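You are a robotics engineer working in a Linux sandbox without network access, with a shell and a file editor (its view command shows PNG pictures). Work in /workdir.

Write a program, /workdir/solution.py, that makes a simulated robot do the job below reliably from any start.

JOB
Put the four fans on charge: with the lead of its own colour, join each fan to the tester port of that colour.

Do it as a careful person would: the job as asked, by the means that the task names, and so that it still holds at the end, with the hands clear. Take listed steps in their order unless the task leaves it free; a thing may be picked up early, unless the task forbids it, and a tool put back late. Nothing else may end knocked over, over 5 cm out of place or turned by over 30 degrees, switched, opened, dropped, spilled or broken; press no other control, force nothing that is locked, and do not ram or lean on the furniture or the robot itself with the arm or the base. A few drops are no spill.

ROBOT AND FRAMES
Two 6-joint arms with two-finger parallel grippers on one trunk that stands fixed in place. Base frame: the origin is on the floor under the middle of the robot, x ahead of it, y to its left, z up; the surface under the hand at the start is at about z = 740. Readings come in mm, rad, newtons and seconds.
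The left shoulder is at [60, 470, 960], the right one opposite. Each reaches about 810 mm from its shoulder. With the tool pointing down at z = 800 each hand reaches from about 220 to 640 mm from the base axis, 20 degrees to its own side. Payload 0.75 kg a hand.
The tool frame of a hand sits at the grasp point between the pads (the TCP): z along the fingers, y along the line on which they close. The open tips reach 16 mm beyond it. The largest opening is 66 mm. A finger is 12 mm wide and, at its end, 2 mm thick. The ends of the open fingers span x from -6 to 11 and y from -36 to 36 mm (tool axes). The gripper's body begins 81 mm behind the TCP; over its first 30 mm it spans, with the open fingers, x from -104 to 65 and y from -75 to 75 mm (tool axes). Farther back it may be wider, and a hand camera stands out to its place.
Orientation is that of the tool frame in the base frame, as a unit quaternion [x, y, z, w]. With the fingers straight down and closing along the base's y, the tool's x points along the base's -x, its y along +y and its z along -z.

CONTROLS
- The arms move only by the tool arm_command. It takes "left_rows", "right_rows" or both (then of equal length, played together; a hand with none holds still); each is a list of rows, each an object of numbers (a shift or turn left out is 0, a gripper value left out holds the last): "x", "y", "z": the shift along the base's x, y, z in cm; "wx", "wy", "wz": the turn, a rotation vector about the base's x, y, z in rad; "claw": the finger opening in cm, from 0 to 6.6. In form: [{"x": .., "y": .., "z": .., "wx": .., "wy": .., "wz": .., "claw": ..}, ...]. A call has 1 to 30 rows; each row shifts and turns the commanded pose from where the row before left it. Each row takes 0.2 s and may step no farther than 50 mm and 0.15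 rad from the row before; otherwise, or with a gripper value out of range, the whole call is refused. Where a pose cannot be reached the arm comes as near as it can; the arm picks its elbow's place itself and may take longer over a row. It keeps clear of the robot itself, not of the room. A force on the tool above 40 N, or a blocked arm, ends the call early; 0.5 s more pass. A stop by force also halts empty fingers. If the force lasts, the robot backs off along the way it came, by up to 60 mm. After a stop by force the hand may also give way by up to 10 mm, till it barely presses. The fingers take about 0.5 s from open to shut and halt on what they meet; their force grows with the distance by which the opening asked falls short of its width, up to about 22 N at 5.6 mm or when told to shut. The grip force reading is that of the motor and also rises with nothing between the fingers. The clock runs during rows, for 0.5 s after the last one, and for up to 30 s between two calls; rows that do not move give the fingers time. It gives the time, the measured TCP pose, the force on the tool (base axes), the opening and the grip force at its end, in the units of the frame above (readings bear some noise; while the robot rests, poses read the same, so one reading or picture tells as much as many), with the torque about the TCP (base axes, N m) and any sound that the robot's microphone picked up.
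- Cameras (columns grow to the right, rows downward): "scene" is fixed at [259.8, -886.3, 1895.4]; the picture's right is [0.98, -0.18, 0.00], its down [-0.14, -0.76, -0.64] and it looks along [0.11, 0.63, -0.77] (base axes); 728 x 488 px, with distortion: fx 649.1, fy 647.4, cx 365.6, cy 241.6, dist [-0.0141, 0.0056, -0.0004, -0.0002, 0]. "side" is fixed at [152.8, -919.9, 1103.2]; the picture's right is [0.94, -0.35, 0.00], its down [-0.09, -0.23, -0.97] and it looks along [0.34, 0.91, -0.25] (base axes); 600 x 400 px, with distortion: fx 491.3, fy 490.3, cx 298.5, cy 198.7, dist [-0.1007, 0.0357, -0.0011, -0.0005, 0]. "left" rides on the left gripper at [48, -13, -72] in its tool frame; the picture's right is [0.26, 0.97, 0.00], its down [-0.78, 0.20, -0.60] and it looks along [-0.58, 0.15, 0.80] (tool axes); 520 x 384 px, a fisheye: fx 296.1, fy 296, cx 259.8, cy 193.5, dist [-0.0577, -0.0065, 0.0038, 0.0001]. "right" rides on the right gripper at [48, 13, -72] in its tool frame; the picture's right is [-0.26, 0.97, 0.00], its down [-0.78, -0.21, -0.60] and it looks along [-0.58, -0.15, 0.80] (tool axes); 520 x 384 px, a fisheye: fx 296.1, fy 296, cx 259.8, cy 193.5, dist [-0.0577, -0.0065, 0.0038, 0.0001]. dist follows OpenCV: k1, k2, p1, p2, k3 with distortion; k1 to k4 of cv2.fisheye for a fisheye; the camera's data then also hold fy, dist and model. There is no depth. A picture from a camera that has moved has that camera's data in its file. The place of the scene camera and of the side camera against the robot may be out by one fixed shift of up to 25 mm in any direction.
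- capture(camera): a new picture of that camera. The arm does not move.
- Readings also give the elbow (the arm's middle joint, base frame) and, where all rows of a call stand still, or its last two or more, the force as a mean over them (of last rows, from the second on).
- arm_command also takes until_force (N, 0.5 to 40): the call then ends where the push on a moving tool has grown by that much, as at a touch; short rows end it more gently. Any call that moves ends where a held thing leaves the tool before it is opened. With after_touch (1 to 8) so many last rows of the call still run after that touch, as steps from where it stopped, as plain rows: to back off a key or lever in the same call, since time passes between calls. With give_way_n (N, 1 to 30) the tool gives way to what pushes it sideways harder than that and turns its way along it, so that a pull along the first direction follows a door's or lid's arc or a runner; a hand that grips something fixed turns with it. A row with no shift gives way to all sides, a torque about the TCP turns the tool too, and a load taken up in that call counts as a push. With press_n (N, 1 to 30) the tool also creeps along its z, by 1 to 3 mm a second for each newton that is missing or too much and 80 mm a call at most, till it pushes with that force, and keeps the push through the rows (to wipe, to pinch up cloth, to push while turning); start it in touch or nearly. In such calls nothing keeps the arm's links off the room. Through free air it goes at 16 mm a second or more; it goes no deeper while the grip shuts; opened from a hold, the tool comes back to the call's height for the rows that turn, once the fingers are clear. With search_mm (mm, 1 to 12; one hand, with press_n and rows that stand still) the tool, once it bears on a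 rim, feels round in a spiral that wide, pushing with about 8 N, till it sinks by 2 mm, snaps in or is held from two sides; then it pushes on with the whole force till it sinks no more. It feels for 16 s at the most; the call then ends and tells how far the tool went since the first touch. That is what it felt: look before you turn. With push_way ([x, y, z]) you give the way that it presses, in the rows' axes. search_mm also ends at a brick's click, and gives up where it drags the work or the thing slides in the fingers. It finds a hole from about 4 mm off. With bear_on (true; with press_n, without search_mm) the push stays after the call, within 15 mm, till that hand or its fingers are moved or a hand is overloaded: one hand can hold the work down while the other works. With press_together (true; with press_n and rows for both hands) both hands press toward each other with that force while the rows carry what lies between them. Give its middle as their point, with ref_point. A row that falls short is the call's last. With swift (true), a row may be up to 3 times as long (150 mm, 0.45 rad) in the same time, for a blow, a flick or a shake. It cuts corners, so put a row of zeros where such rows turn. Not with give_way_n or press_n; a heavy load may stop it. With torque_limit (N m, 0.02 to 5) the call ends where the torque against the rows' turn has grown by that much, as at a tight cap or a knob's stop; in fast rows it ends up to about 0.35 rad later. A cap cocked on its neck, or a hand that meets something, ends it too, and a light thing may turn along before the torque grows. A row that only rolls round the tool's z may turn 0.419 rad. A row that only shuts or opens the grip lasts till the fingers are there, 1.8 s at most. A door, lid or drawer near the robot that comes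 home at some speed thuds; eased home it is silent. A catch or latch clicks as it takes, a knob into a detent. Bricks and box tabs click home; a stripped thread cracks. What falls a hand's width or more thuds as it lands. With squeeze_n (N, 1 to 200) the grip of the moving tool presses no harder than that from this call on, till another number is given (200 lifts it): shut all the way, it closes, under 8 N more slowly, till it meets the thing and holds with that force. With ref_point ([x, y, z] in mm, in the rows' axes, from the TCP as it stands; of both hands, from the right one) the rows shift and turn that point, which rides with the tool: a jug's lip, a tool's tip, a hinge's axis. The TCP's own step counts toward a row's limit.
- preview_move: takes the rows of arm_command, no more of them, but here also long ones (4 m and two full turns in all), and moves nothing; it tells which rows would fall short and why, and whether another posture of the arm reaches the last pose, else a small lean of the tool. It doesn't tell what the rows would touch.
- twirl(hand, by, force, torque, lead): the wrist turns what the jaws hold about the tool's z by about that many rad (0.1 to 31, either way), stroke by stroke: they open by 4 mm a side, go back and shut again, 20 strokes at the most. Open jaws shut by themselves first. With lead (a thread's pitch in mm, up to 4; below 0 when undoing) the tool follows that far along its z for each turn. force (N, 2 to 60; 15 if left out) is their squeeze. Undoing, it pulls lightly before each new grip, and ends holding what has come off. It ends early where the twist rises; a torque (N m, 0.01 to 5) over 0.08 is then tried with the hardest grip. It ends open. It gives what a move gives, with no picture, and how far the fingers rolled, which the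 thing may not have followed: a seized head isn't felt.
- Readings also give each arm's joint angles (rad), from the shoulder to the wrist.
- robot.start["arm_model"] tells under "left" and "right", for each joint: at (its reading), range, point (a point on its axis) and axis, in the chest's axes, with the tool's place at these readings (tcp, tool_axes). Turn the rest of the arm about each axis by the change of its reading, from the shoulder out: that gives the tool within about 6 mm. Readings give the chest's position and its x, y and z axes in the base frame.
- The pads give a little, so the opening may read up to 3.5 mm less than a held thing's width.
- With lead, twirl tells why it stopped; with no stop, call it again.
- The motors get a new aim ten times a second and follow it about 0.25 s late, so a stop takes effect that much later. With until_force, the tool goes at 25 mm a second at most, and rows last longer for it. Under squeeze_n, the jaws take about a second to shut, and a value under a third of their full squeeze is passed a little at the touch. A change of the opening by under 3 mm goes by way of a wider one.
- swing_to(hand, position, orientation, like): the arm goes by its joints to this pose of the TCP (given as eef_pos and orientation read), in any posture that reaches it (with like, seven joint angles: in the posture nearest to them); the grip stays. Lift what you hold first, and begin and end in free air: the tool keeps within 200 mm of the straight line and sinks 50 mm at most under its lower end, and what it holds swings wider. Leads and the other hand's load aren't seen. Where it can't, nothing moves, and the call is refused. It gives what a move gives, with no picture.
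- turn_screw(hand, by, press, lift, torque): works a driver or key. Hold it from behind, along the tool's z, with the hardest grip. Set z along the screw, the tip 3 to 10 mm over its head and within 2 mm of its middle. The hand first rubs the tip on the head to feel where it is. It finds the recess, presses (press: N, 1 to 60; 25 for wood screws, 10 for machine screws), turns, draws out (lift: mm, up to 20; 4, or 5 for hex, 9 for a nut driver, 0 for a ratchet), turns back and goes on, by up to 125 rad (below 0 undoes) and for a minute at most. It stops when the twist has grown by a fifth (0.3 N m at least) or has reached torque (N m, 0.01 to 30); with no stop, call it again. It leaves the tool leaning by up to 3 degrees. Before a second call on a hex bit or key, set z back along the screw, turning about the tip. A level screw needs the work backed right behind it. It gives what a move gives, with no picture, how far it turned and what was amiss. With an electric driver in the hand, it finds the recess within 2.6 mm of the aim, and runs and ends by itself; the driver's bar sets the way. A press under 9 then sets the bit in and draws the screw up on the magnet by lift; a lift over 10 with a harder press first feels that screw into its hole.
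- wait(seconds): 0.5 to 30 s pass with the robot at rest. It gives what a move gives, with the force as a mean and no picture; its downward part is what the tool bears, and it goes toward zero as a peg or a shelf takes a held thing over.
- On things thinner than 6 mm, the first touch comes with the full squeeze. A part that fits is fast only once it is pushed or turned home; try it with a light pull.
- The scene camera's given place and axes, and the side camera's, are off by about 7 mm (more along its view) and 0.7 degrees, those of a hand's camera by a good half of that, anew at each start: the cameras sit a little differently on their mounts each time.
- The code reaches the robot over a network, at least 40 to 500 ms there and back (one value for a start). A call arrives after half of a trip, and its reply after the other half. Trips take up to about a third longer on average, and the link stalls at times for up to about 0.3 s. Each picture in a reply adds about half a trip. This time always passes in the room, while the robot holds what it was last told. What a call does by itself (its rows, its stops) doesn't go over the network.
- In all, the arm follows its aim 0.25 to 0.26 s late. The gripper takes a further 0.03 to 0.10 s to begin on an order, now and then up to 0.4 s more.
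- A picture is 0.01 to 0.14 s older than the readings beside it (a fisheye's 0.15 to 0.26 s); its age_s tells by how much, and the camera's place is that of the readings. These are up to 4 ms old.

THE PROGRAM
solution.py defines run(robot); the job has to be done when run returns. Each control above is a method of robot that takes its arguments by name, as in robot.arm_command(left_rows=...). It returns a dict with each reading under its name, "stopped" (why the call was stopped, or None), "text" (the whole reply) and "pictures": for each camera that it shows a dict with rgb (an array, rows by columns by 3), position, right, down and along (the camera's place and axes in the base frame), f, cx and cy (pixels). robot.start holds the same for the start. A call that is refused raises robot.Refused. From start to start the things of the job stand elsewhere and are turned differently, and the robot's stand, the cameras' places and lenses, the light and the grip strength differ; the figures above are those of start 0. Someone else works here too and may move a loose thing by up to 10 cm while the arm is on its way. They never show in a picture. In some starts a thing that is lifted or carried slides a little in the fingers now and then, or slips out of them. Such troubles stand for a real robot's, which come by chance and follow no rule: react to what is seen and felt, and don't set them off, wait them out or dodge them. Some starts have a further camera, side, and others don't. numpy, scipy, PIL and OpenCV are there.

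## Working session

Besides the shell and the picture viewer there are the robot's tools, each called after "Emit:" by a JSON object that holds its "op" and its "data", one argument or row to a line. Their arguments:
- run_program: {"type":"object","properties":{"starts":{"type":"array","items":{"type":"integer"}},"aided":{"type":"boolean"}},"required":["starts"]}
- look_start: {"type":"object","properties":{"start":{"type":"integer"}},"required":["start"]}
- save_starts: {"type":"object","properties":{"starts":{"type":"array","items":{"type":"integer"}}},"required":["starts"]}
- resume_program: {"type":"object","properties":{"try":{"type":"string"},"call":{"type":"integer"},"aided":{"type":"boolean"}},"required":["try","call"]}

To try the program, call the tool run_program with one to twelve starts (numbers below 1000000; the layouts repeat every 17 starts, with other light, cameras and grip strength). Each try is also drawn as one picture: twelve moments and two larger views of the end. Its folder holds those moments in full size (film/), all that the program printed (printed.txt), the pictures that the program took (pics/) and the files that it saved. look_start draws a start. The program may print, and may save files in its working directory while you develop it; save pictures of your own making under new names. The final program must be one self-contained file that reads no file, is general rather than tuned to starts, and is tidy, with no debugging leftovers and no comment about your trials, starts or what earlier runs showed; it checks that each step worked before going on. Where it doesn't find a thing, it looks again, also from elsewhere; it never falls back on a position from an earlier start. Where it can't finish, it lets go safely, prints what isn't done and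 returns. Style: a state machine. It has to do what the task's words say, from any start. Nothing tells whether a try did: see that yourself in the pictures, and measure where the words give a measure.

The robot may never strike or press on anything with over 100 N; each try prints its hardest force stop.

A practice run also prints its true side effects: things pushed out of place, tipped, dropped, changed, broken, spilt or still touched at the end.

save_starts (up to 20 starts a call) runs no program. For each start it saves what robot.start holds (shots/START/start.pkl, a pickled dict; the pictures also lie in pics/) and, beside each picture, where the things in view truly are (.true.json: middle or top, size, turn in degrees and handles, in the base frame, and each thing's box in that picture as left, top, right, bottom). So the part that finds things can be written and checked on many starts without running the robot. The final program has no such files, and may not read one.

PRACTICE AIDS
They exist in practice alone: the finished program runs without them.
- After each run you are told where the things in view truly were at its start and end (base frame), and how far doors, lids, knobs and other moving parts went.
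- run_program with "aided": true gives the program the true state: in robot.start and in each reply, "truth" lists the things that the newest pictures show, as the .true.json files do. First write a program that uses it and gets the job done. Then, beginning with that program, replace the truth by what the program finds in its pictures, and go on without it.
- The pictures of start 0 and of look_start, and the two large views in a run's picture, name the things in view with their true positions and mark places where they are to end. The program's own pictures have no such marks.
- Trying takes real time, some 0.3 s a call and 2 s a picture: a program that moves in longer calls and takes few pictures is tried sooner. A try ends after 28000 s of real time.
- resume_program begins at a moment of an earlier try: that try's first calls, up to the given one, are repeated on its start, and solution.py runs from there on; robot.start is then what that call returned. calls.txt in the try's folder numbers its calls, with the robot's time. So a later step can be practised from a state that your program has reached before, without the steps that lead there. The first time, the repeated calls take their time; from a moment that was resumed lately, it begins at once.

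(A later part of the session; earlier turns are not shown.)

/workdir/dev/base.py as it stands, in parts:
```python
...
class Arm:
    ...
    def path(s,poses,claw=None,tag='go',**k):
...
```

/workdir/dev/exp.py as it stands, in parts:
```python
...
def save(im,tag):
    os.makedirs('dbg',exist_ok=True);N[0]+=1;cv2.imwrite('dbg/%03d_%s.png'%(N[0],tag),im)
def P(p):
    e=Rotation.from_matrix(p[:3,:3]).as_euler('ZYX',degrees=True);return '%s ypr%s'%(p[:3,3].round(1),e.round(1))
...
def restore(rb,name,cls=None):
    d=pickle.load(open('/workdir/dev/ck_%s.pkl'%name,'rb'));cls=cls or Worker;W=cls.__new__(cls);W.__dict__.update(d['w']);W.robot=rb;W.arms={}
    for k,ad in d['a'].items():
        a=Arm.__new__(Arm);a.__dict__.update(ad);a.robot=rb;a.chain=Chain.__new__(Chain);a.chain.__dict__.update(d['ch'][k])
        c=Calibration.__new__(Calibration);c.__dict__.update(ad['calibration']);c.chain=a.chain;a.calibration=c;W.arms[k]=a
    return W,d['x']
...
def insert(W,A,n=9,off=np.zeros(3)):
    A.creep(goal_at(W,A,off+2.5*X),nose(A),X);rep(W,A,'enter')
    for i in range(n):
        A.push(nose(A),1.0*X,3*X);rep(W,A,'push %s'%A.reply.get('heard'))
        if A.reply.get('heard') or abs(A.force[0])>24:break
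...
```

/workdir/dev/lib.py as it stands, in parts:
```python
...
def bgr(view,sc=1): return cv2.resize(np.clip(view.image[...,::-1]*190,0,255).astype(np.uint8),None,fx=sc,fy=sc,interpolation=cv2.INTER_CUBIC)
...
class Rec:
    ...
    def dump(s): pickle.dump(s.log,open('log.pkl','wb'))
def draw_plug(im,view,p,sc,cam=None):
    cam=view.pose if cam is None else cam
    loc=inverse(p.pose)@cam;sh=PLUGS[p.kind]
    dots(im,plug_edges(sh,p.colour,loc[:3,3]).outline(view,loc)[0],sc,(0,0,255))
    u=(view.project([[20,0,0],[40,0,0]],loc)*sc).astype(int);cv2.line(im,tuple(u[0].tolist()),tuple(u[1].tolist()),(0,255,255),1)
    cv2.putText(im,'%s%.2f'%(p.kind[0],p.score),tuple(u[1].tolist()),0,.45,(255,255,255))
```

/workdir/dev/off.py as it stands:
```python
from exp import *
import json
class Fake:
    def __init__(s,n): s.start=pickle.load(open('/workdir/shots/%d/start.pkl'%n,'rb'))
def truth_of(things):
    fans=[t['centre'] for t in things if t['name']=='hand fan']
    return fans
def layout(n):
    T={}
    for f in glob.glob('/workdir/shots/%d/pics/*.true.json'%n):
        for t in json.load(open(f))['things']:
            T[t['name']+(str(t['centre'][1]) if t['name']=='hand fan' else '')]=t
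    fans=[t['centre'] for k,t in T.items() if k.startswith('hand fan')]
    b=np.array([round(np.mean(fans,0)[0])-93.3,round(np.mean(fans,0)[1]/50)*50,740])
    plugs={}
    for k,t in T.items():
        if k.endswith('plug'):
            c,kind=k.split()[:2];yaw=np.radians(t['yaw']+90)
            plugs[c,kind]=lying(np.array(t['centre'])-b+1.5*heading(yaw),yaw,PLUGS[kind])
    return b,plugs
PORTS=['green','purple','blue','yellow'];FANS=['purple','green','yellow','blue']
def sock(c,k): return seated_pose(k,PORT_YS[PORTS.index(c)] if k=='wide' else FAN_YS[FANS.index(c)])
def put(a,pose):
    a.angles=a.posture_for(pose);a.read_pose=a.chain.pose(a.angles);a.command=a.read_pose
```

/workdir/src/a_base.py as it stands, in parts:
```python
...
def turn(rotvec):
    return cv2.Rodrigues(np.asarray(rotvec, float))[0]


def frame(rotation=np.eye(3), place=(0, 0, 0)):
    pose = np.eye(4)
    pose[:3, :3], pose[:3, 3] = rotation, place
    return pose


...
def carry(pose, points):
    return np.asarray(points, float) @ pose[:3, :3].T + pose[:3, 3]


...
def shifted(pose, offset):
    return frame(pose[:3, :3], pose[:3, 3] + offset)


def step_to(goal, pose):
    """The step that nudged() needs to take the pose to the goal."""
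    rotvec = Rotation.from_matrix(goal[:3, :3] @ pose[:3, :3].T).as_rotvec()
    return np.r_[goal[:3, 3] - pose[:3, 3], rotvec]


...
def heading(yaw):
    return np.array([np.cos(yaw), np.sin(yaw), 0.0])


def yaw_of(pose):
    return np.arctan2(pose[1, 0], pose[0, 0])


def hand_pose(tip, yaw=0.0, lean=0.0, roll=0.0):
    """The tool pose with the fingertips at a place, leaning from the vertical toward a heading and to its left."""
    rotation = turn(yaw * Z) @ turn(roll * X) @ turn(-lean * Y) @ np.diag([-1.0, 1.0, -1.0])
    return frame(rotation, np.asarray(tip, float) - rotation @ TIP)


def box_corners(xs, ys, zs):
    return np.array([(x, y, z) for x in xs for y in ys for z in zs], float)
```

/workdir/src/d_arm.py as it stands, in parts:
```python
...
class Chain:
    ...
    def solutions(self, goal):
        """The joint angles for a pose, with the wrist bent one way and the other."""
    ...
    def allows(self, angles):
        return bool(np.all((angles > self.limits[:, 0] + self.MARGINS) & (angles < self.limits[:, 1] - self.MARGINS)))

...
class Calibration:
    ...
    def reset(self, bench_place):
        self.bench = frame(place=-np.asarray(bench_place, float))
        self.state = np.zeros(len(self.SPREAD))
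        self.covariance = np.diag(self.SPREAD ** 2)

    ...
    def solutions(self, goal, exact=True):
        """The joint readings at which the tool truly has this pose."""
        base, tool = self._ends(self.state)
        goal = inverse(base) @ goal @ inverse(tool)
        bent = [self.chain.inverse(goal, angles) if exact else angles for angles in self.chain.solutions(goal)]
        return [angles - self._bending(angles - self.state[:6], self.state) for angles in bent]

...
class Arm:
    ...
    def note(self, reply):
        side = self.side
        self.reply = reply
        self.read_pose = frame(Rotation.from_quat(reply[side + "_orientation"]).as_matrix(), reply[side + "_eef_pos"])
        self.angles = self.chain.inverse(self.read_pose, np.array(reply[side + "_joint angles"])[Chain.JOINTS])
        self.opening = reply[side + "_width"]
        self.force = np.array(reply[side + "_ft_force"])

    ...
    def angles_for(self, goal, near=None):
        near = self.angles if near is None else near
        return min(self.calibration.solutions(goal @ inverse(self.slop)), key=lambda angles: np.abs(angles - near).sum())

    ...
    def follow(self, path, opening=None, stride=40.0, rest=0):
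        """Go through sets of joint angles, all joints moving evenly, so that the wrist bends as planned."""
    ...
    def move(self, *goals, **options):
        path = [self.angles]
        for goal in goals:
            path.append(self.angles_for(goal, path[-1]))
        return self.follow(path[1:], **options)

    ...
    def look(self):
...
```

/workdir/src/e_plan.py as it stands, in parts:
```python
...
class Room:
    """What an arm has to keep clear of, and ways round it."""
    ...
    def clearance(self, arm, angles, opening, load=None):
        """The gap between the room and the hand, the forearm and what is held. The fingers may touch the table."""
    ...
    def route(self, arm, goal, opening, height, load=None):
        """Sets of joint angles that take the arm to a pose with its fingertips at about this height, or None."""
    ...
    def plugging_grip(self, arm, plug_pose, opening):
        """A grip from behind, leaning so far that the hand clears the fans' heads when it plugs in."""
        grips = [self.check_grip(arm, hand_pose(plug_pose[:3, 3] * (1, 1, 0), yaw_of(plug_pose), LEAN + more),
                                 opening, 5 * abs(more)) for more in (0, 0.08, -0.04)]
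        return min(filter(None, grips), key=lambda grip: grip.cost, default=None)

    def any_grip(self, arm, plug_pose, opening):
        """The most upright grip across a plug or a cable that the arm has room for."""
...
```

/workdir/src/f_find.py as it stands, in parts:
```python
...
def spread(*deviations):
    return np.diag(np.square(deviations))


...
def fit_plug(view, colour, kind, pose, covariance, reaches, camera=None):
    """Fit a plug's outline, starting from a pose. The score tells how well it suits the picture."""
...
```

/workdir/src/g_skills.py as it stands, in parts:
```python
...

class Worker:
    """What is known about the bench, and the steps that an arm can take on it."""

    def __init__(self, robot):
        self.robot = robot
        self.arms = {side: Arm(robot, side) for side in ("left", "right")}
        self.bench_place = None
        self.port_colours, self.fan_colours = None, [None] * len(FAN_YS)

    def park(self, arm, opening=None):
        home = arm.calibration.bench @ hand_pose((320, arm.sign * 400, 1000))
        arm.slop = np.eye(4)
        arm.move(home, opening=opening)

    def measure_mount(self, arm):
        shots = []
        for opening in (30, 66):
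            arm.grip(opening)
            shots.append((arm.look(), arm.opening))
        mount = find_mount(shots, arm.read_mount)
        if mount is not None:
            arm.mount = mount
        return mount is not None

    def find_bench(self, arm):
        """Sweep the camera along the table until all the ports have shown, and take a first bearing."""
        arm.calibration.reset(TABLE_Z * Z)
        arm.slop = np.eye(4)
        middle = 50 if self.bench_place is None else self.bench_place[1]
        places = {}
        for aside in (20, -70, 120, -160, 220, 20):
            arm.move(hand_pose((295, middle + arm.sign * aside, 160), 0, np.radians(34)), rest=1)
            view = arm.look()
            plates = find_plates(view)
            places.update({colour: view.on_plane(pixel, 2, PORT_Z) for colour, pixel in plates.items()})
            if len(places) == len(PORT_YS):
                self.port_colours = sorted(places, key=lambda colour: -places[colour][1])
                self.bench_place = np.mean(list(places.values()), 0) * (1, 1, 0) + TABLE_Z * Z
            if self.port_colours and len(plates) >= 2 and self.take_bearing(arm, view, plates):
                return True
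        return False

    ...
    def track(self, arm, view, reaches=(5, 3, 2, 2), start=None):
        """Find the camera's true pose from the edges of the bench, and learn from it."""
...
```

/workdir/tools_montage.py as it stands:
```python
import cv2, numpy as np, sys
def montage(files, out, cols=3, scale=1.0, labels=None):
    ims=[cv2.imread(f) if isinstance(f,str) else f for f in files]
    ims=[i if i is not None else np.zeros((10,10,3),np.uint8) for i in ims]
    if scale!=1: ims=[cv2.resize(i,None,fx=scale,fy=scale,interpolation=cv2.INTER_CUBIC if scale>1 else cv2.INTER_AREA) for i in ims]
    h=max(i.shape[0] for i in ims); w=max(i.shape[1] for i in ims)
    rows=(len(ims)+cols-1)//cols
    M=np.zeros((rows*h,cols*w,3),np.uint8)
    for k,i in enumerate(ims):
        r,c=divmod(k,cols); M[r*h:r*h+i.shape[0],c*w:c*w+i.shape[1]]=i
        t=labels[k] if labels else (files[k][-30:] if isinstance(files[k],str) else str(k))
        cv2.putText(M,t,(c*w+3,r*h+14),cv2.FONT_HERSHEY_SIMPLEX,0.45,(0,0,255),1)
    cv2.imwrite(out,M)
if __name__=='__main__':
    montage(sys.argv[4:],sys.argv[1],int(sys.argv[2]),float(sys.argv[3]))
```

```bash
cd /workdir; cat > dev/t14.py <<'E'
from off import *
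rng=np.random.default_rng(0)
for n,key in((1,('green','wide')),(1,('green','narrow')),(2,('green','wide')),(3,('green','wide')),(3,('yellow','wide'))):
    rb=Fake(n);b,plugs=layout(n);a=Arm(rb,'left' if key[0]=='green' else 'right');a.calibration.reset(b);room=Room(STAND_EDGE-b[0]);p=plugs[key];print(n,key,P(p))
    res=[]
    for flip,skew,lean,roll,along in product((0,np.pi),(0,.25,-.25,.5,-.5),(-.7,-.5,-.25,0,.25,.5,.7),(0,.15,-.15,.3,-.3,.45,-.45),(0,9)):
        op=26+abs(skew)*10
        pose=hand_pose((0,0,0),yaw_of(p)+flip+skew,lean,roll)
        tips=carry(pose,box_corners((-1.25,TIP[0]),(-op/2,op/2),TIP[2:]))
        pose=shifted(pose,np.r_[carry(p,along*X)[:2]-tips.mean(0)[:2],-tips[:,2].min()])
        w=np.linalg.norm(carry(pose,(0,0,-199.8))+b-a.chain.points[1])
        if w>600:continue
        q=min(a.calibration.solutions(pose,False),key=lambda q:abs(q[3]))
        g=room.clearance(a,q,op)
        if g>2:res.append((min(g,12)-10*abs(roll)-6*abs(skew)-(0 if a.chain.allows(q) else 5),g,w,flip,skew,lean,roll,along,a.chain.allows(q),*q))
    res.sort(reverse=True)
    print(np.array(res[:7]))
E
python dev/t14.py
```

```text
1 ('green', 'wide') [147.4 182.    4.5] ypr[43.  0.  0.]
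[[  1.13   8.63 591.29   3.14  -0.5    0.25   0.45   0.     1.     0.23   1.2    0.64   0.52   1.36  -2.84]
 [  0.98   5.48 582.77   3.14   0.     0.5    0.45   9.     1.     0.18   1.17   0.75   0.69   1.28  -2.56]
 [  0.45   9.95 587.98   0.     0.    -0.5   -0.45   9.     0.     0.17   1.21   0.68   0.69   1.31   0.6 ]
 [  0.15   6.15 576.34   0.    -0.25  -0.25  -0.45   9.     1.     0.22   1.11   0.82   0.55   1.17   0.45]
 [ -0.19   5.81 570.53   3.14  -0.25   0.25   0.45   9.     1.     0.23   1.08   0.88   0.56   1.14  -2.7 ]
 [ -0.5   16.07 596.31   3.14  -0.5    0.25   0.45   9.     0.     0.22   1.24   0.55   0.52   1.41  -2.83]
 [ -2.34   2.16 582.59   0.     0.    -0.5   -0.45   0.     1.     0.18   1.17   0.75   0.7    1.27   0.58]]
1 ('green', 'narrow') [171.5 143.9   4.1] ypr[38.  0.  0.]
[[ -4.67   6.33 598.04   0.     0.25  -0.5   -0.45   9.     0.     0.23   1.29   0.51   0.68   1.24   0.83]
 [ -5.1    4.4  593.     0.     0.    -0.25  -0.45   9.     0.     0.28   1.22   0.61   0.51   1.15   0.71]
 [ -6.57   5.93 595.79   0.    -0.5    0.    -0.45   9.     0.     0.3    1.23   0.56   0.43   1.18   0.33]]
2 ('green', 'wide') [173.7 243.4   4.5] ypr[-25.   0.   0.]
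[[ 10.5   18.4  560.1    3.14   0.    -0.25   0.15   9.     1.     0.23   1.01   0.98   0.24   0.95   2.83]
 [ 10.5   16.1  566.95   0.     0.     0.25  -0.15   9.     1.     0.23   1.03   0.92   0.23   0.98  -0.29]
 [ 10.5   14.74 514.48   3.14  -0.25  -0.5    0.     9.     1.     0.22   0.88   1.31   0.43   0.54   2.35]
 [ 10.5   12.58 558.61   3.14  -0.25  -0.25   0.     9.     1.     0.26   1.     0.99   0.13   0.92   2.65]
 [ 10.5   12.55 549.75   3.14  -0.25  -0.25   0.     0.     1.     0.26   0.97   1.06   0.13   0.89   2.64]
 [ 10.5   12.22 561.3    0.     0.25   0.25   0.     9.     1.     0.31   1.01   0.97  -0.04   0.92   0.14]
 [ 10.5   12.22 551.29   3.14   0.    -0.25   0.15   0.     1.     0.23   0.97   1.05   0.25   0.91   2.82]]
3 ('green', 'wide') [170.7 209.4   4.5] ypr[-24.   0.   0.]
[[ 10.03  11.53 572.34   0.     0.     0.25  -0.15   9.     1.     0.29   1.06   0.86   0.21   1.    -0.2 ]
 [  9.    19.67 577.09   0.     0.     0.25  -0.3    9.     1.     0.24   1.09   0.81   0.38   1.06  -0.3 ]
 [  9.    18.14 570.18   3.14   0.    -0.25   0.3    9.     1.     0.24   1.06   0.89   0.39   1.02   2.82]
 [  9.    15.66 568.24   0.     0.     0.25  -0.3    0.     1.     0.24   1.05   0.9    0.39   1.02  -0.32]
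 [  7.5   26.75 583.33   0.     0.     0.25  -0.45   9.     1.     0.19   1.15   0.74   0.54   1.15  -0.37]
 [  7.5   22.41 576.44   3.14   0.    -0.25   0.45   9.     1.     0.19   1.11   0.82   0.55   1.11   2.74]
 [  7.5   21.41 574.57   0.     0.     0.25  -0.45   0.     1.     0.19   1.1    0.84   0.55   1.11  -0.4 ]]
3 ('yellow', 'wide') [  41.8 -248.3    4.5] ypr[-13.   0.   0.]
[[  4.5   13.6  405.93   0.     0.5    0.5    0.45   0.     1.     0.42   0.65   1.87   1.46   0.32  -1.09]
 [  4.5   13.4  370.82   3.14   0.5   -0.7   -0.45   0.     1.     0.47   0.65   2.02  -0.58  -0.38  -2.15]
 [  4.5   13.4  400.25   3.14   0.5   -0.5   -0.45   0.     1.     0.43   0.64   1.89   1.54   0.31   1.97]
 [  4.5   13.3  375.08   0.     0.5    0.7    0.45   0.     1.     0.46   0.64   2.    -0.63  -0.36   1.04]
 [  4.21  11.71 453.55   0.     0.5    0.25   0.45   0.     1.     0.38   0.71   1.64   0.76   0.6   -0.43]
 [  4.15  10.15 379.02   0.     0.5    0.7    0.3    0.     1.     0.52   0.63   1.99  -0.27  -0.23   0.64]
 [  3.99  11.49 446.81   3.14   0.5   -0.25  -0.45   0.     1.     0.39   0.7    1.68   0.78   0.58   2.69]]
```

```bash
cd /workdir; sed -i 's/(0,.25,-.25,.5,-.5),(-.7,-.5,-.25,0,.25,.5,.7),(0,.15,-.15,.3,-.3,.45,-.45),(0,9)/(0,.25,-.25,.5,-.5,.75,-.75),(-.75,-.6,-.45,-.3,.3,.45,.6,.75),(0,.15,-.15,.3,-.3,.45,-.45),(0,9,16)/; s/op=26+abs(skew)\*10/op=26+abs(skew)*14-(4 if along>10 else 0)/; s/min(g,12)-10\*abs(roll)-6\*abs(skew)/min(g,14)-10*abs(roll)-4*abs(skew)/; s/,(2,(.green.,.wide.)),(3,(.green.,.wide.)),(3,(.yellow.,.wide.))//; s/res\[:7\]/res[:16]/' dev/t14.py; python dev/t14.py | head -20
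```

```text
1 ('green', 'wide') [147.4 182.    4.5] ypr[43.  0.  0.]
[[  9.5   15.41 584.46   0.     0.    -0.45  -0.45  16.     1.     0.17   1.18   0.73   0.66   1.25   0.6 ]
 [  8.5   17.15 589.21   0.    -0.25  -0.3   -0.45  16.     1.     0.2    1.19   0.66   0.56   1.29   0.47]
 [  8.5   15.26 583.28   3.14  -0.25   0.3    0.45  16.     1.     0.21   1.15   0.74   0.56   1.25  -2.69]
 [  6.1   10.6  579.29   3.14   0.     0.45   0.45  16.     1.     0.18   1.14   0.79   0.67   1.22  -2.56]
 [  5.69   8.69 585.1    0.     0.    -0.3   -0.3   16.     1.     0.24   1.15   0.72   0.44   1.23   0.8 ]
 [  5.41  10.91 585.13   0.    -0.25  -0.3   -0.45   9.     1.     0.21   1.16   0.72   0.56   1.26   0.46]
 [  4.58   9.08 561.9    0.     0.    -0.3   -0.45  16.     1.     0.21   1.05   0.96   0.6    1.02   0.6 ]
 [  4.08   9.58 571.88   0.     0.25  -0.6   -0.45  16.     1.     0.14   1.14   0.87   0.81   1.16   0.66]
 [  3.74   8.24 580.2    0.     0.    -0.45  -0.45   9.     1.     0.18   1.15   0.78   0.67   1.23   0.59]
 [  3.27   8.77 579.24   3.14  -0.25   0.3    0.45   9.     1.     0.22   1.12   0.79   0.57   1.23  -2.69]
 [  1.73  10.73 593.53   0.     0.25  -0.6   -0.3   16.     0.     0.16   1.25   0.6    0.68   1.35   0.89]
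 [  1.14   5.14 577.46   0.     0.25  -0.45  -0.3   16.     1.     0.2    1.12   0.81   0.58   1.17   0.91]
 [  0.03  10.53 587.79   3.14   0.25   0.75   0.45  16.     0.     0.12   1.25   0.69   0.88   1.35  -2.48]
 [ -0.18   5.32 567.5    3.14   0.25   0.6    0.45  16.     1.     0.15   1.11   0.91   0.81   1.15  -2.49]
 [ -0.38   9.12 598.52   3.14   0.     0.6    0.45   9.     0.     0.16   1.3    0.51   0.73   1.45  -2.51]
 [ -0.49   5.01 580.01   0.    -0.25  -0.3   -0.45   0.     1.     0.22   1.13   0.78   0.57   1.23   0.45]]
1 ('green', 'narrow') [171.5 143.9   4.1] ypr[38.  0.  0.]
[[  1.14  10.64 599.45   3.14   0.75   0.75   0.15  16.     0.     0.2    1.32   0.49   0.79   1.26  -1.81]
 [ -0.33  10.17 596.22   0.     0.25  -0.45  -0.45  16.     0.     0.23   1.26   0.55   0.64   1.19   0.84]
```

```bash
cd /workdir; cat > dev/t15.py <<'E'
from off import *
for n,key in((1,('green','wide')),(1,('green','narrow')),(3,('green','narrow')),(3,('yellow','wide'))):
    rb=Fake(n);b,plugs=layout(n);a=Arm(rb,'left' if key[0]=='green' else 'right');a.calibration.reset(b);room=Room(STAND_EDGE-b[0]);p=plugs[key];print(n,key,P(p))
    res=[]
    for yaw,lean,roll in product(np.radians(np.arange(-180,180,30)),(-.5,-.25,0,.25,.5,.7),(0,.25,-.25,.5,-.5)):
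        pose=hand_pose((0,0,0),yaw,lean,roll)
        tips=carry(pose,box_corners((-1.25,TIP[0]),(0,),TIP[2:]));low=tips[tips[:,2].argmin()] if lean else tips.mean(0)
        pose=shifted(pose,p[:3,3]+4.5*Z-low)
        w=np.linalg.norm(carry(pose,(0,0,-199.8))+b-a.chain.points[1])
        if w>600:continue
        q=min(a.calibration.solutions(pose,False),key=lambda q:abs(q[3]))
        g=room.clearance(a,q,0)
        if g>2:res.append((min(g,18)-4*abs(roll)-4*abs(lean)-(0 if a.chain.allows(q) else 5),g,w,np.degrees(yaw),lean,roll,a.chain.allows(q),*q))
    res.sort(reverse=True)
    print(np.array(res[:6]))
E
python dev/t15.py
```

```text
1 ('green', 'wide') [147.4 182.    4.5] ypr[43.  0.  0.]
[[   9.     11.    569.15    0.      0.     -0.5     1.      0.24    1.07    0.89    0.55    1.12    0.01]
 [   1.89    4.89  575.41  -30.      0.25   -0.5     1.      0.22    1.1     0.83    0.6     1.16   -0.47]
 [   1.85    2.85  575.79 -180.      0.      0.25    1.      0.33    1.06    0.83    0.26    1.18   -2.91]
 [  -0.06    2.94  568.58  150.     -0.25    0.5     1.      0.22    1.07    0.9     0.61    1.13    2.65]
 [  -0.66    2.34  522.66    0.      0.25   -0.5     1.      0.26    0.9     1.26    0.64    0.69   -0.12]
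 [  -1.17    5.83  562.16 -180.      0.      0.5     0.      0.24    1.04    0.96    0.55    1.08    3.13]]
1 ('green', 'narrow') [171.5 143.9   4.1] ypr[38.  0.  0.]
[]
3 ('green', 'narrow') [150.7 165.4   4.1] ypr[-24.   0.   0.]
[[   5.07    8.07  582.7   -30.      0.25   -0.5     1.      0.25    1.15    0.75    0.59    1.18   -0.42]
 [   1.71    3.71  573.46   90.     -0.5     0.      1.      0.27    1.09    0.85    0.54    1.12    1.62]
 [   0.46    3.46  575.84  150.     -0.25    0.5     1.      0.25    1.11    0.83    0.6     1.15    2.69]
 [  -0.8     8.2   599.43  -60.      0.5    -0.5     0.      0.21    1.3     0.49    0.7     1.4    -0.85]
 [  -2.93    4.07  569.73 -180.      0.      0.5     0.      0.27    1.07    0.89    0.54    1.1    -3.11]
 [  -3.52    5.48  594.22  120.     -0.5     0.5     0.      0.2     1.26    0.59    0.71    1.36    2.25]]
3 ('yellow', 'wide') [  41.8 -248.3    4.5] ypr[-13.   0.   0.]
[[  8.66   9.66 475.46 -30.     0.     0.25   1.     0.49   0.72   1.53   0.21   0.69   0.86]
 [  8.47   9.47 521.05 -60.    -0.25   0.     1.     0.45   0.85   1.27   0.29   1.06   1.35]
 [  8.35   9.35 466.34 -60.     0.     0.25   1.     0.54   0.69   1.58  -0.01   0.62   1.6 ]
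 [  8.04  10.04 542.     0.    -0.25   0.25   1.     0.42   0.93   1.12   0.34   1.24   0.25]
 [  8.02  10.02 434.32 -30.     0.     0.5    1.     0.43   0.66   1.74   0.74   0.42   0.31]
 [  7.82   9.82 417.08 120.     0.    -0.5    1.     0.56   0.63   1.82  -0.11   0.2   -1.43]]
```

```bash
cd /workdir; cat >> dev/exp.py <<'E'
def travel(W,A,goal,height=170,opening=None,load=None,rest=1):
    t=time.process_time();path=W.room.route(A,goal,A.opening if opening is None else opening,height,load)
    if path is None: print('NO ROUTE',P(goal));return False
    A.slop=np.eye(4);ok=A.follow(path[:-1]+[A.angles_for(goal,path[-1])],opening=opening,rest=rest)
    print(' travel',len(path),'plan %.1fs'%(time.process_time()-t),ok,'q',A.angles,'miss',step_to(goal,A.pose)[:3],'dq4 %.2f'%(A.angles[3]-path[-1][3]));return ok
def truth_plugs(W,reply):
    out={}
    for t in reply.get('truth',[]):
        if t['name'].endswith('plug'):
            c,k=t['name'].split()[:2];yaw=np.radians(t['yaw']+90);b=W.true_bench
            out[c,k]=frame(turn(yaw*Z),np.array(t['centre'])-b+1.5*heading(yaw))
    return out
E
cat > solution.py <<'E'
import sys;sys.path.insert(0,'/workdir/dev')
from exp import *
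from off import layout
def run(robot):
  rb=Rec(robot)
  try:
    W,_=restore(rb,'a');A=W.arms['left'];B=W.arms['right'];A.note(robot.start);B.note(robot.start)
    W.true_bench,pl=layout(0);W.room=Room(STAND_EDGE-461.7)
    for arm,key,yaw,lean,roll,d in((A,('purple','wide'),0,0,-.55,(0,80,0)),(A,('green','narrow'),0,.3,0,(-40,50,0)),(B,('blue','narrow'),0,.3,0,(-80,0,0)),(B,('yellow','wide'),0,.3,0,(0,80,0))):
        p=pl[key];print(key,P(p))
        g=hand_pose(p[:3,3]*(1,1,0),yaw,lean,roll)
        if lean==0:g=shifted(g,4*X)
        travel(W,arm,shifted(g,40*Z),opening=0)
        v=arm.look();q=fit_plug(v,*key,p,spread(4,4,2,.02,.02,.1),(10,6,3));im=bgr(v);draw_plug(im,v,q,1);save(im,'hover');print(P(q.pose),q.score,truth_plugs(W,rb.log[-1][2]).get(key,np.eye(4))[:3,3])
        g=shifted(g,(q.pose-p)[:3,3]*(1,1,0))
        arm.move(shifted(g,16*Z));arm.move(shifted(g,-4*Z),stride=10);print('down',arm.tip,arm.force)
        save(bgr(arm.look()),'down')
        arm.follow([arm.angles_for(shifted(g,-4*Z+s*np.array(d))) for s in(.5,1)],stride=12);print('dragged',arm.tip,arm.force,arm.reply['stopped'])
        save(bgr(arm.look()),'drag');print(P(truth_plugs(W,rb.log[-1][2]).get(key,np.eye(4))))
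        arm.move(shifted(arm.pose,50*Z));save(bgr(arm.look()),'up');print(P(truth_plugs(W,rb.log[-1][2]).get(key,np.eye(4))))
  finally: rb.dump()
E
```

```text
(no output)
```

Emit:
{"op": "resume_program", "data": {
  "try": "006_start0",
  "call": 38,
  "aided": true
}}

```text
start 0: the program ran to its end; ended at 90 s after 36 calls; force stops 0; side effects: none; picture: runs/022_start0/film.png
truly, at the start (base frame, mm): purple lead middle [317.0, 387.0, 742.0]; purple wide plug middle [434.0, 418.0, 744.0], turned -86.0 degrees; purple narrow plug middle [436.0, 370.0, 744.0], turned -86.0 degrees; green lead middle [428.0, 239.0, 742.0]; green wide plug middle [514.0, 325.0, 744.0], turned -56.0 degrees; green narrow plug middle [540.0, 285.0, 744.0], turned -56.0 degrees; yellow lead middle [291.0, -243.0, 742.0]; yellow wide plug middle [370.0, -151.0, 744.0], turned -52.0 degrees; yellow narrow plug middle [399.0, -190.0, 744.0], turned -52.0 degrees; blue lead middle [513.0, -358.0, 742.0]; blue wide plug middle [629.0, -392.0, 744.0], turned -118.0 degrees; blue narrow plug middle [606.0, -434.0, 744.0], turned -118.0 degrees; hand fan middle [555.0, 159.0, 898.0], turned -90.0 degrees; hand fan middle [555.0, 53.0, 898.0], turned -90.0 degrees; hand fan middle [555.0, -159.0, 898.0], turned -90.0 degrees; hand fan middle [555.0, -53.0, 898.0], turned -90.0 degrees
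truly, at the end (base frame, mm): purple lead middle [319.0, 423.0, 742.0]; purple wide plug middle [434.0, 502.0, 744.0], turned -74.0 degrees; purple narrow plug middle [436.0, 371.0, 744.0], turned -87.0 degrees; green lead middle [421.0, 249.0, 742.0]; green wide plug middle [498.0, 343.0, 744.0], turned -49.0 degrees; green narrow plug middle [519.0, 314.0, 744.0], turned -50.0 degrees; yellow lead middle [292.0, -193.0, 742.0]; yellow wide plug middle [382.0, -78.0, 744.0], turned -48.0 degrees; yellow narrow plug middle [399.0, -190.0, 744.0], turned -51.0 degrees; blue lead middle [497.0, -346.0, 742.0]; blue wide plug middle [629.0, -392.0, 744.0], turned -117.0 degrees; blue narrow plug middle [551.0, -439.0, 744.0], turned -121.0 degrees; hand fan middle [555.0, -53.0, 898.0], turned -90.0 degrees; hand fan middle [555.0, 159.0, 898.0], turned -90.0 degrees; hand fan middle [555.0, -159.0, 898.0], turned -90.0 degrees; hand fan middle [555.0, 53.0, 898.0], turned -90.0 degrees
('purple', 'wide') [-26.2 418.1   4.5] ypr[4. 0. 0.]
 travel 1 plan 0.7s True q [-0.14  0.51  1.96  0.67  0.91 -0.6 ] miss [7.41 1.54 4.83] dq4 0.00
[-19.  413.2  -7.9] ypr[ 4.  -0.4 -0.9] 0.8519840687672856 [-26.2 418.1   4. ]
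down [-12.75 405.54   5.71] [-7.  -4.3 21.7]
dragged [ -6.92 479.46   5.87] [  0.7 -12.   22.7] None
[-18.2 491.1   8. ] ypr[5. 0. 0.]
[-26.3 502.4   4. ] ypr[16.  0.  0.]
('green', 'narrow') [ 79.5 285.8   4.1] ypr[34.  0.  0.]
 travel 2 plan 0.8s True q [ 0.41  0.63  1.61 -0.24  0.61  0.61] miss [-3.81 -6.19  6.78] dq4 -0.02
[ 82.5 284.8   2.5] ypr[33.4  0.2 -0.4] 0.9171968127344584 [ 79.54 285.84   4.  ]
down [ 89.01 283.89   8.93] [-4.8  2.9 17. ]
dragged [ 50.49 330.28   5.65] [ 6.  -4.6  5.4] None
[ 58.4 316.    5. ] ypr[40.  0.  0.]
[ 58.4 315.    4. ] ypr[40.  0.  0.]
('blue', 'narrow') [ 145.6 -434.7    4.1] ypr[-28.   0.   0.]
 travel 1 plan 1.1s True q [0.07 0.73 1.41 0.01 0.76 0.03] miss [ 7.42 -6.74  7.66] dq4 0.01
[ 145.1 -437.     3.2] ypr[-27.6   0.6   0.4] 0.9611472304892517 [ 145.62 -434.7     4.  ]
down [ 149.52 -434.85    7.56] [-9.8  0.6 12.8]
dragged [  77.63 -437.28    8.54] [8.  0.3 6. ] None
[  90.6 -437.7    6. ] ypr[-27.   0.   0.]
[  90.6 -439.8    4. ] ypr[-31.   0.   0.]
('yellow', 'wide') [ -90.5 -150.1    4.5] ypr[38.  0.  0.]
 travel 3 plan 1.9s True q [ 0.88  0.49  1.85 -0.38  0.67  1.16] miss [1.47 2.13 0.76] dq4 -0.03
[ -89.2 -151.4    1.2] ypr[37.9 -0.1 -0.1] 0.9875338845680629 [ -90.52 -150.08    4.  ]
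down [ -85.32 -147.62    8.19] [ -9.7 -10.8  20.3]
dragged [-74.87 -77.42   7.98] [ -3.8 -15.7  23.4] None
[-74.6 -78.    4. ] ypr[40.  0.  0.]
[-78.6 -77.    4. ] ypr[42.  0.  0.]
```

```bash
cd /workdir; python - <<'E'
import cv2,glob
from tools_montage import montage
f=sorted(glob.glob('runs/022_start0/dbg/*'))
ims=[cv2.resize(cv2.imread(x)[40:260,150:370],None,fx=2,fy=2,interpolation=cv2.INTER_CUBIC) for x in f]
montage(ims,'v/m.png',4,1)
E
```

```text
(no output)
```

View /workdir/v/m.png

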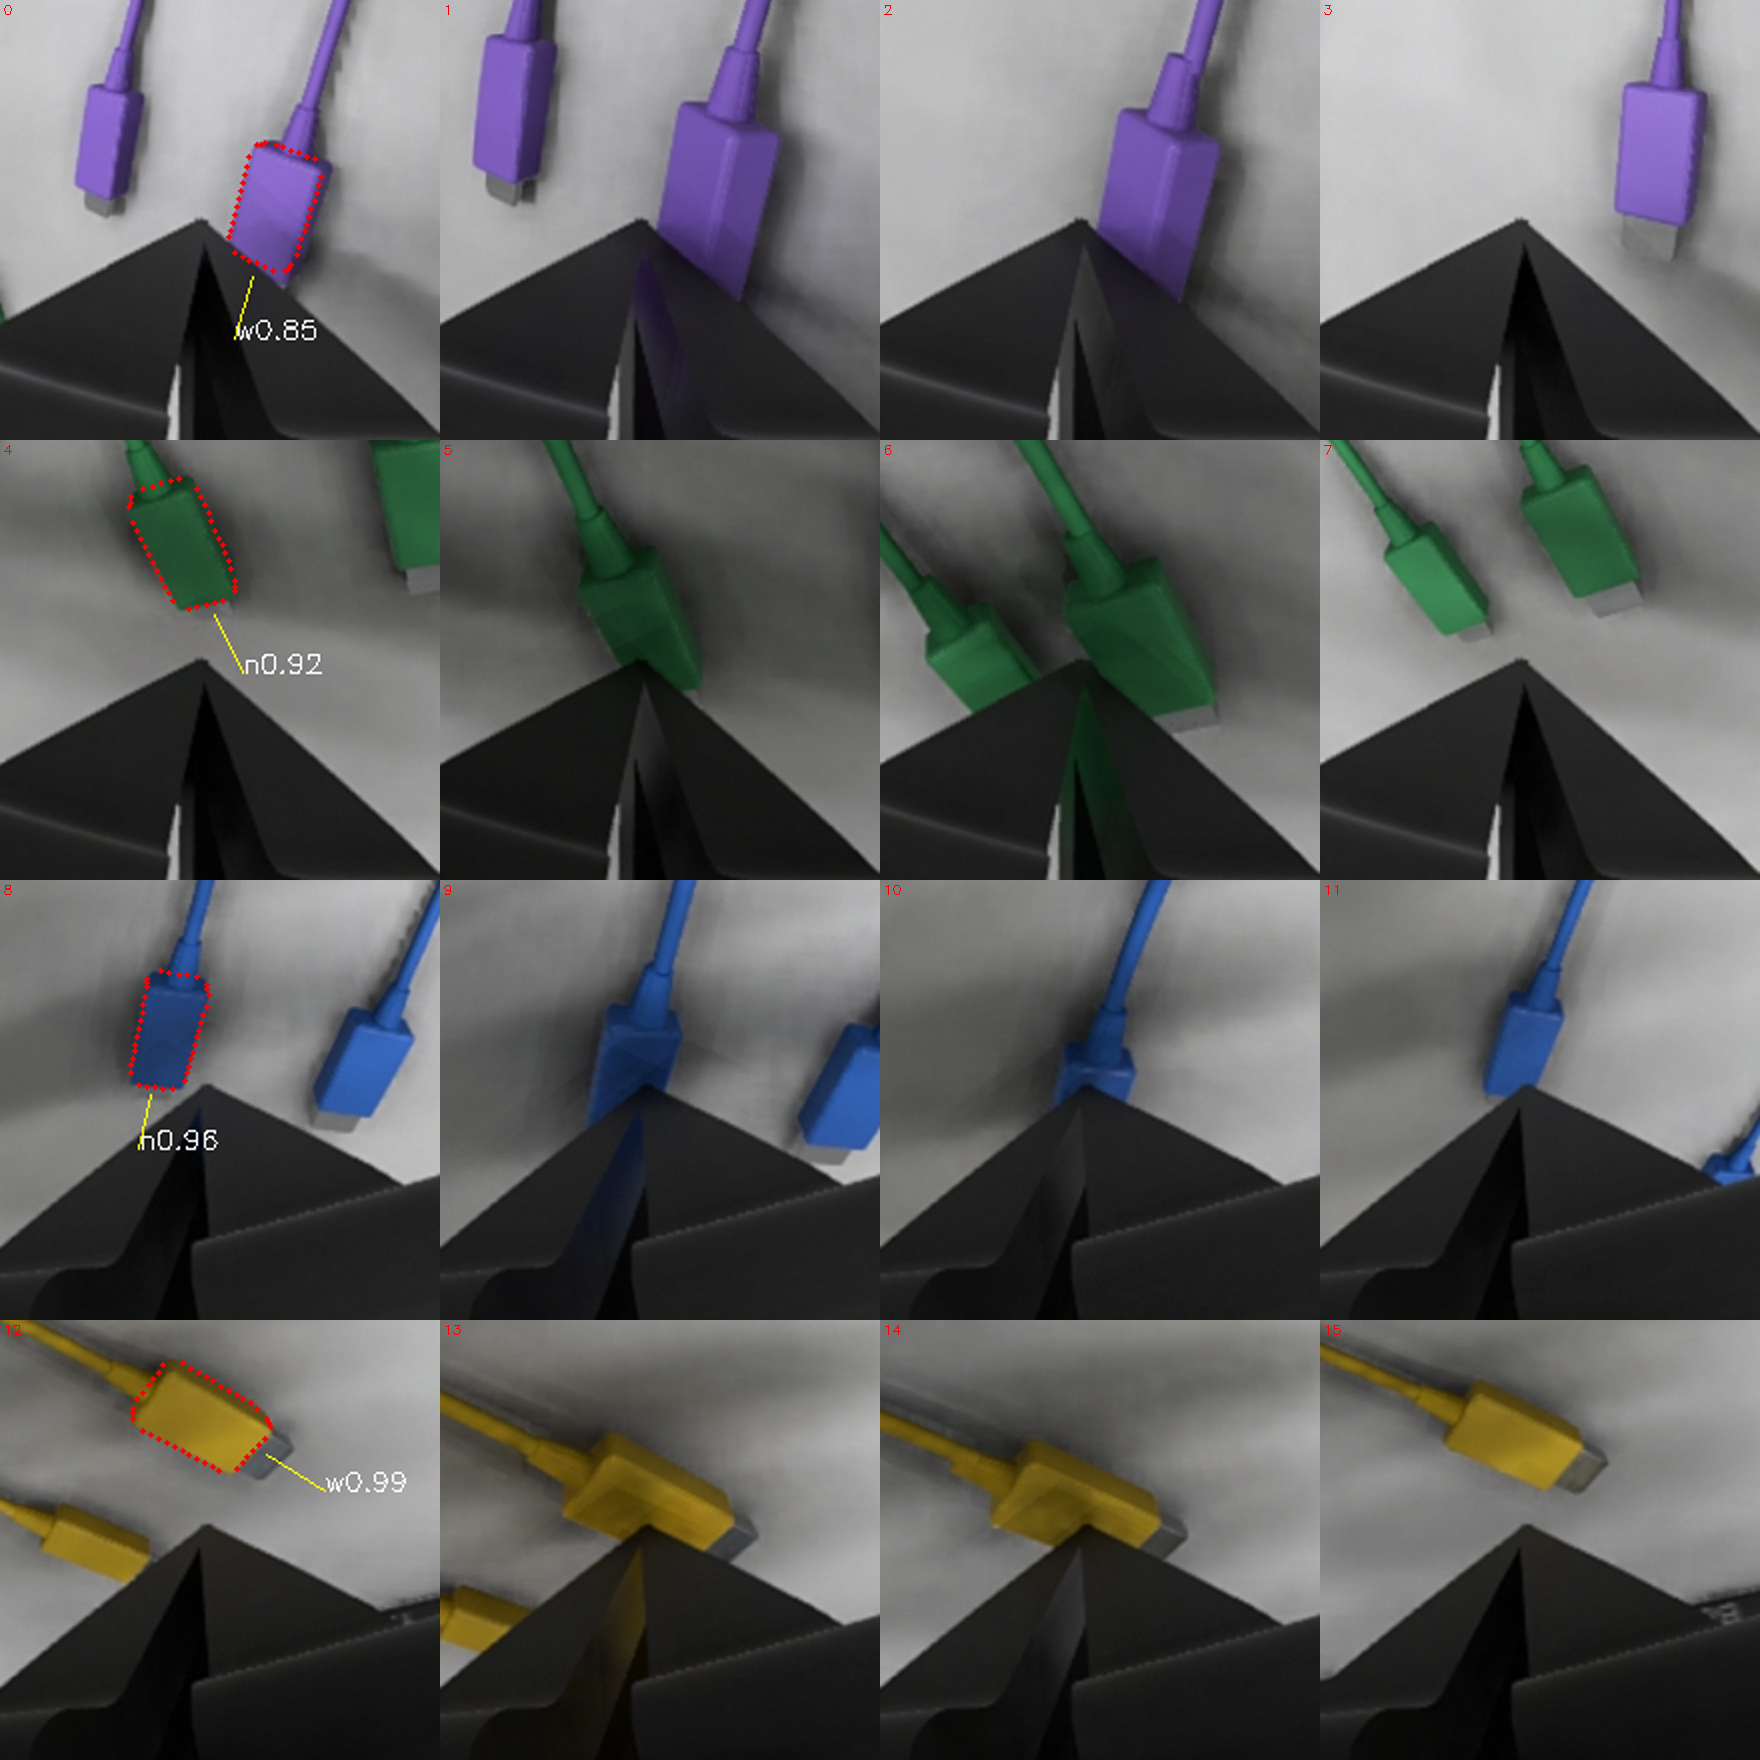

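```bash
cd /workdir; python - <<'E'
p='src/g_skills.py';s=open(p).read()
a=s.index('    def park(');b=s.index('    def measure_mount(')
s=s[:a]+'''    def clear_start(self, arm):
        """Rise above the fans, wherever they stand, and go to the arm's own side."""
        raised = shifted(arm.pose, max(0, PARK_HEIGHT - arm.tip[2]) * Z)
        arm.move(raised, self.parking_pose(arm))

    def parking_pose(self, arm):
        return arm.calibration.bench @ hand_pose((300, arm.sign * 420, TABLE_Z + PARK_HEIGHT))

    def travel(self, arm, goal, height=CRUISE_HEIGHT, opening=None, load=None):
        """Go to a pose by a free way. Tells whether the arm got there."""
        path = self.room.route(arm, goal, max(arm.opening, opening or 0), height, load)
        if path is None:
            return False
        arm.slop = np.eye(4)
        path[-1] = arm.angles_for(goal, path[-1])
        return arm.follow(path, opening, stride=40 if load is None else 30, rest=1)

    def park(self, arm):
        return self.travel(arm, self.parking_pose(arm))

    def calibrate(self, arm):
        """Find the camera on the hand and the bench in the camera, then refine both from further poses."""
        if not (any(self.measure_mount(arm) for _ in range(3)) and self.find_bench(arm)):
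            return False
        for (x, y, z), yaw, lean in CALIBRATION_VIEWS:
            if self.travel(arm, hand_pose((x, arm.sign * y, z), arm.sign * yaw, lean), z):
                self.track(arm, arm.look(), (10, 6, 3, 2, 2))
        return True

'''+s[b:]
s=s.replace('''class Worker:''','''PARK_HEIGHT, CRUISE_HEIGHT = 290.0, 170.0

# Fingertips, heading and lean of the left hand; the right hand's are mirrored.
CALIBRATION_VIEWS = [((-110, 90, 110), 0.0, LEAN), ((-90, 200, 120), -0.44, 0.17), ((-100, 60, 150), 0.44, 0.35)]
SURVEY_VIEWS = [((-30, 320, 190), 0.0, -0.35), ((130, 360, 170), 0.0, -0.25), ((-100, 170, 190), -1.57, -0.3),
                ((190, 320, 130), -1.75, -0.17)]


class Worker:''')
s=s.replace('''        self.bench_place = None
''','''        self.bench_place, self.room = None, None
''')
s=s.replace('''                self.bench_place = np.mean(list(places.values()), 0) * (1, 1, 0) + TABLE_Z * Z
''','''                self.bench_place = np.mean(list(places.values()), 0) * (1, 1, 0) + TABLE_Z * Z
                self.room = Room(STAND_EDGE - self.bench_place[0])
''')
open(p,'w').write(s)
E
cat > solution.py <<'E'
import sys;sys.path.insert(0,'/workdir/dev')
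from exp import *
from off import layout
import re
def run(robot):
  rb=Rec(robot);out=[];n=int(re.search(r'start(\d+)',os.getcwd()).group(1))
  try:
    W=Worker(rb);W.true_bench,pl=layout(n%17)
    for A in W.arms.values(): W.clear_start(A)
    for A in W.arms.values():
        print(A.side,'cal',W.calibrate(A),W.port_colours,W.fan_colours,W.bench_place,W.true_bench)
        def shot(tag):
            r=A.look();pic=rb.log[-1][2]['pictures'][A.side];out.append(dict(tag=tag,side=A.side,pic=pic,white=A.white,pose=r.pose,usable=np.packbits(r.usable),truth=truth_plugs(W,rb.log[-1][2]),hand=A.pose,opening=A.opening,mount=A.mount))
        for i,((x,y,z),yaw,lean) in enumerate(SURVEY_VIEWS):
            if travel(W,A,hand_pose((x,A.sign*y,z),A.sign*yaw,lean)): shot('survey%d'%i)
        for key,p in pl.items():
            if p[1,3]*A.sign>0:
                g=W.room.plugging_grip(A,p,32) or W.room.any_grip(A,p,28)
                if g and travel(W,A,g.hover,70,opening=g.opening): shot('hover %s %s'%key)
        print('park',W.park(A))
  finally: pickle.dump(out,open('data.pkl','wb'))
E
```

```text
(no output)
```

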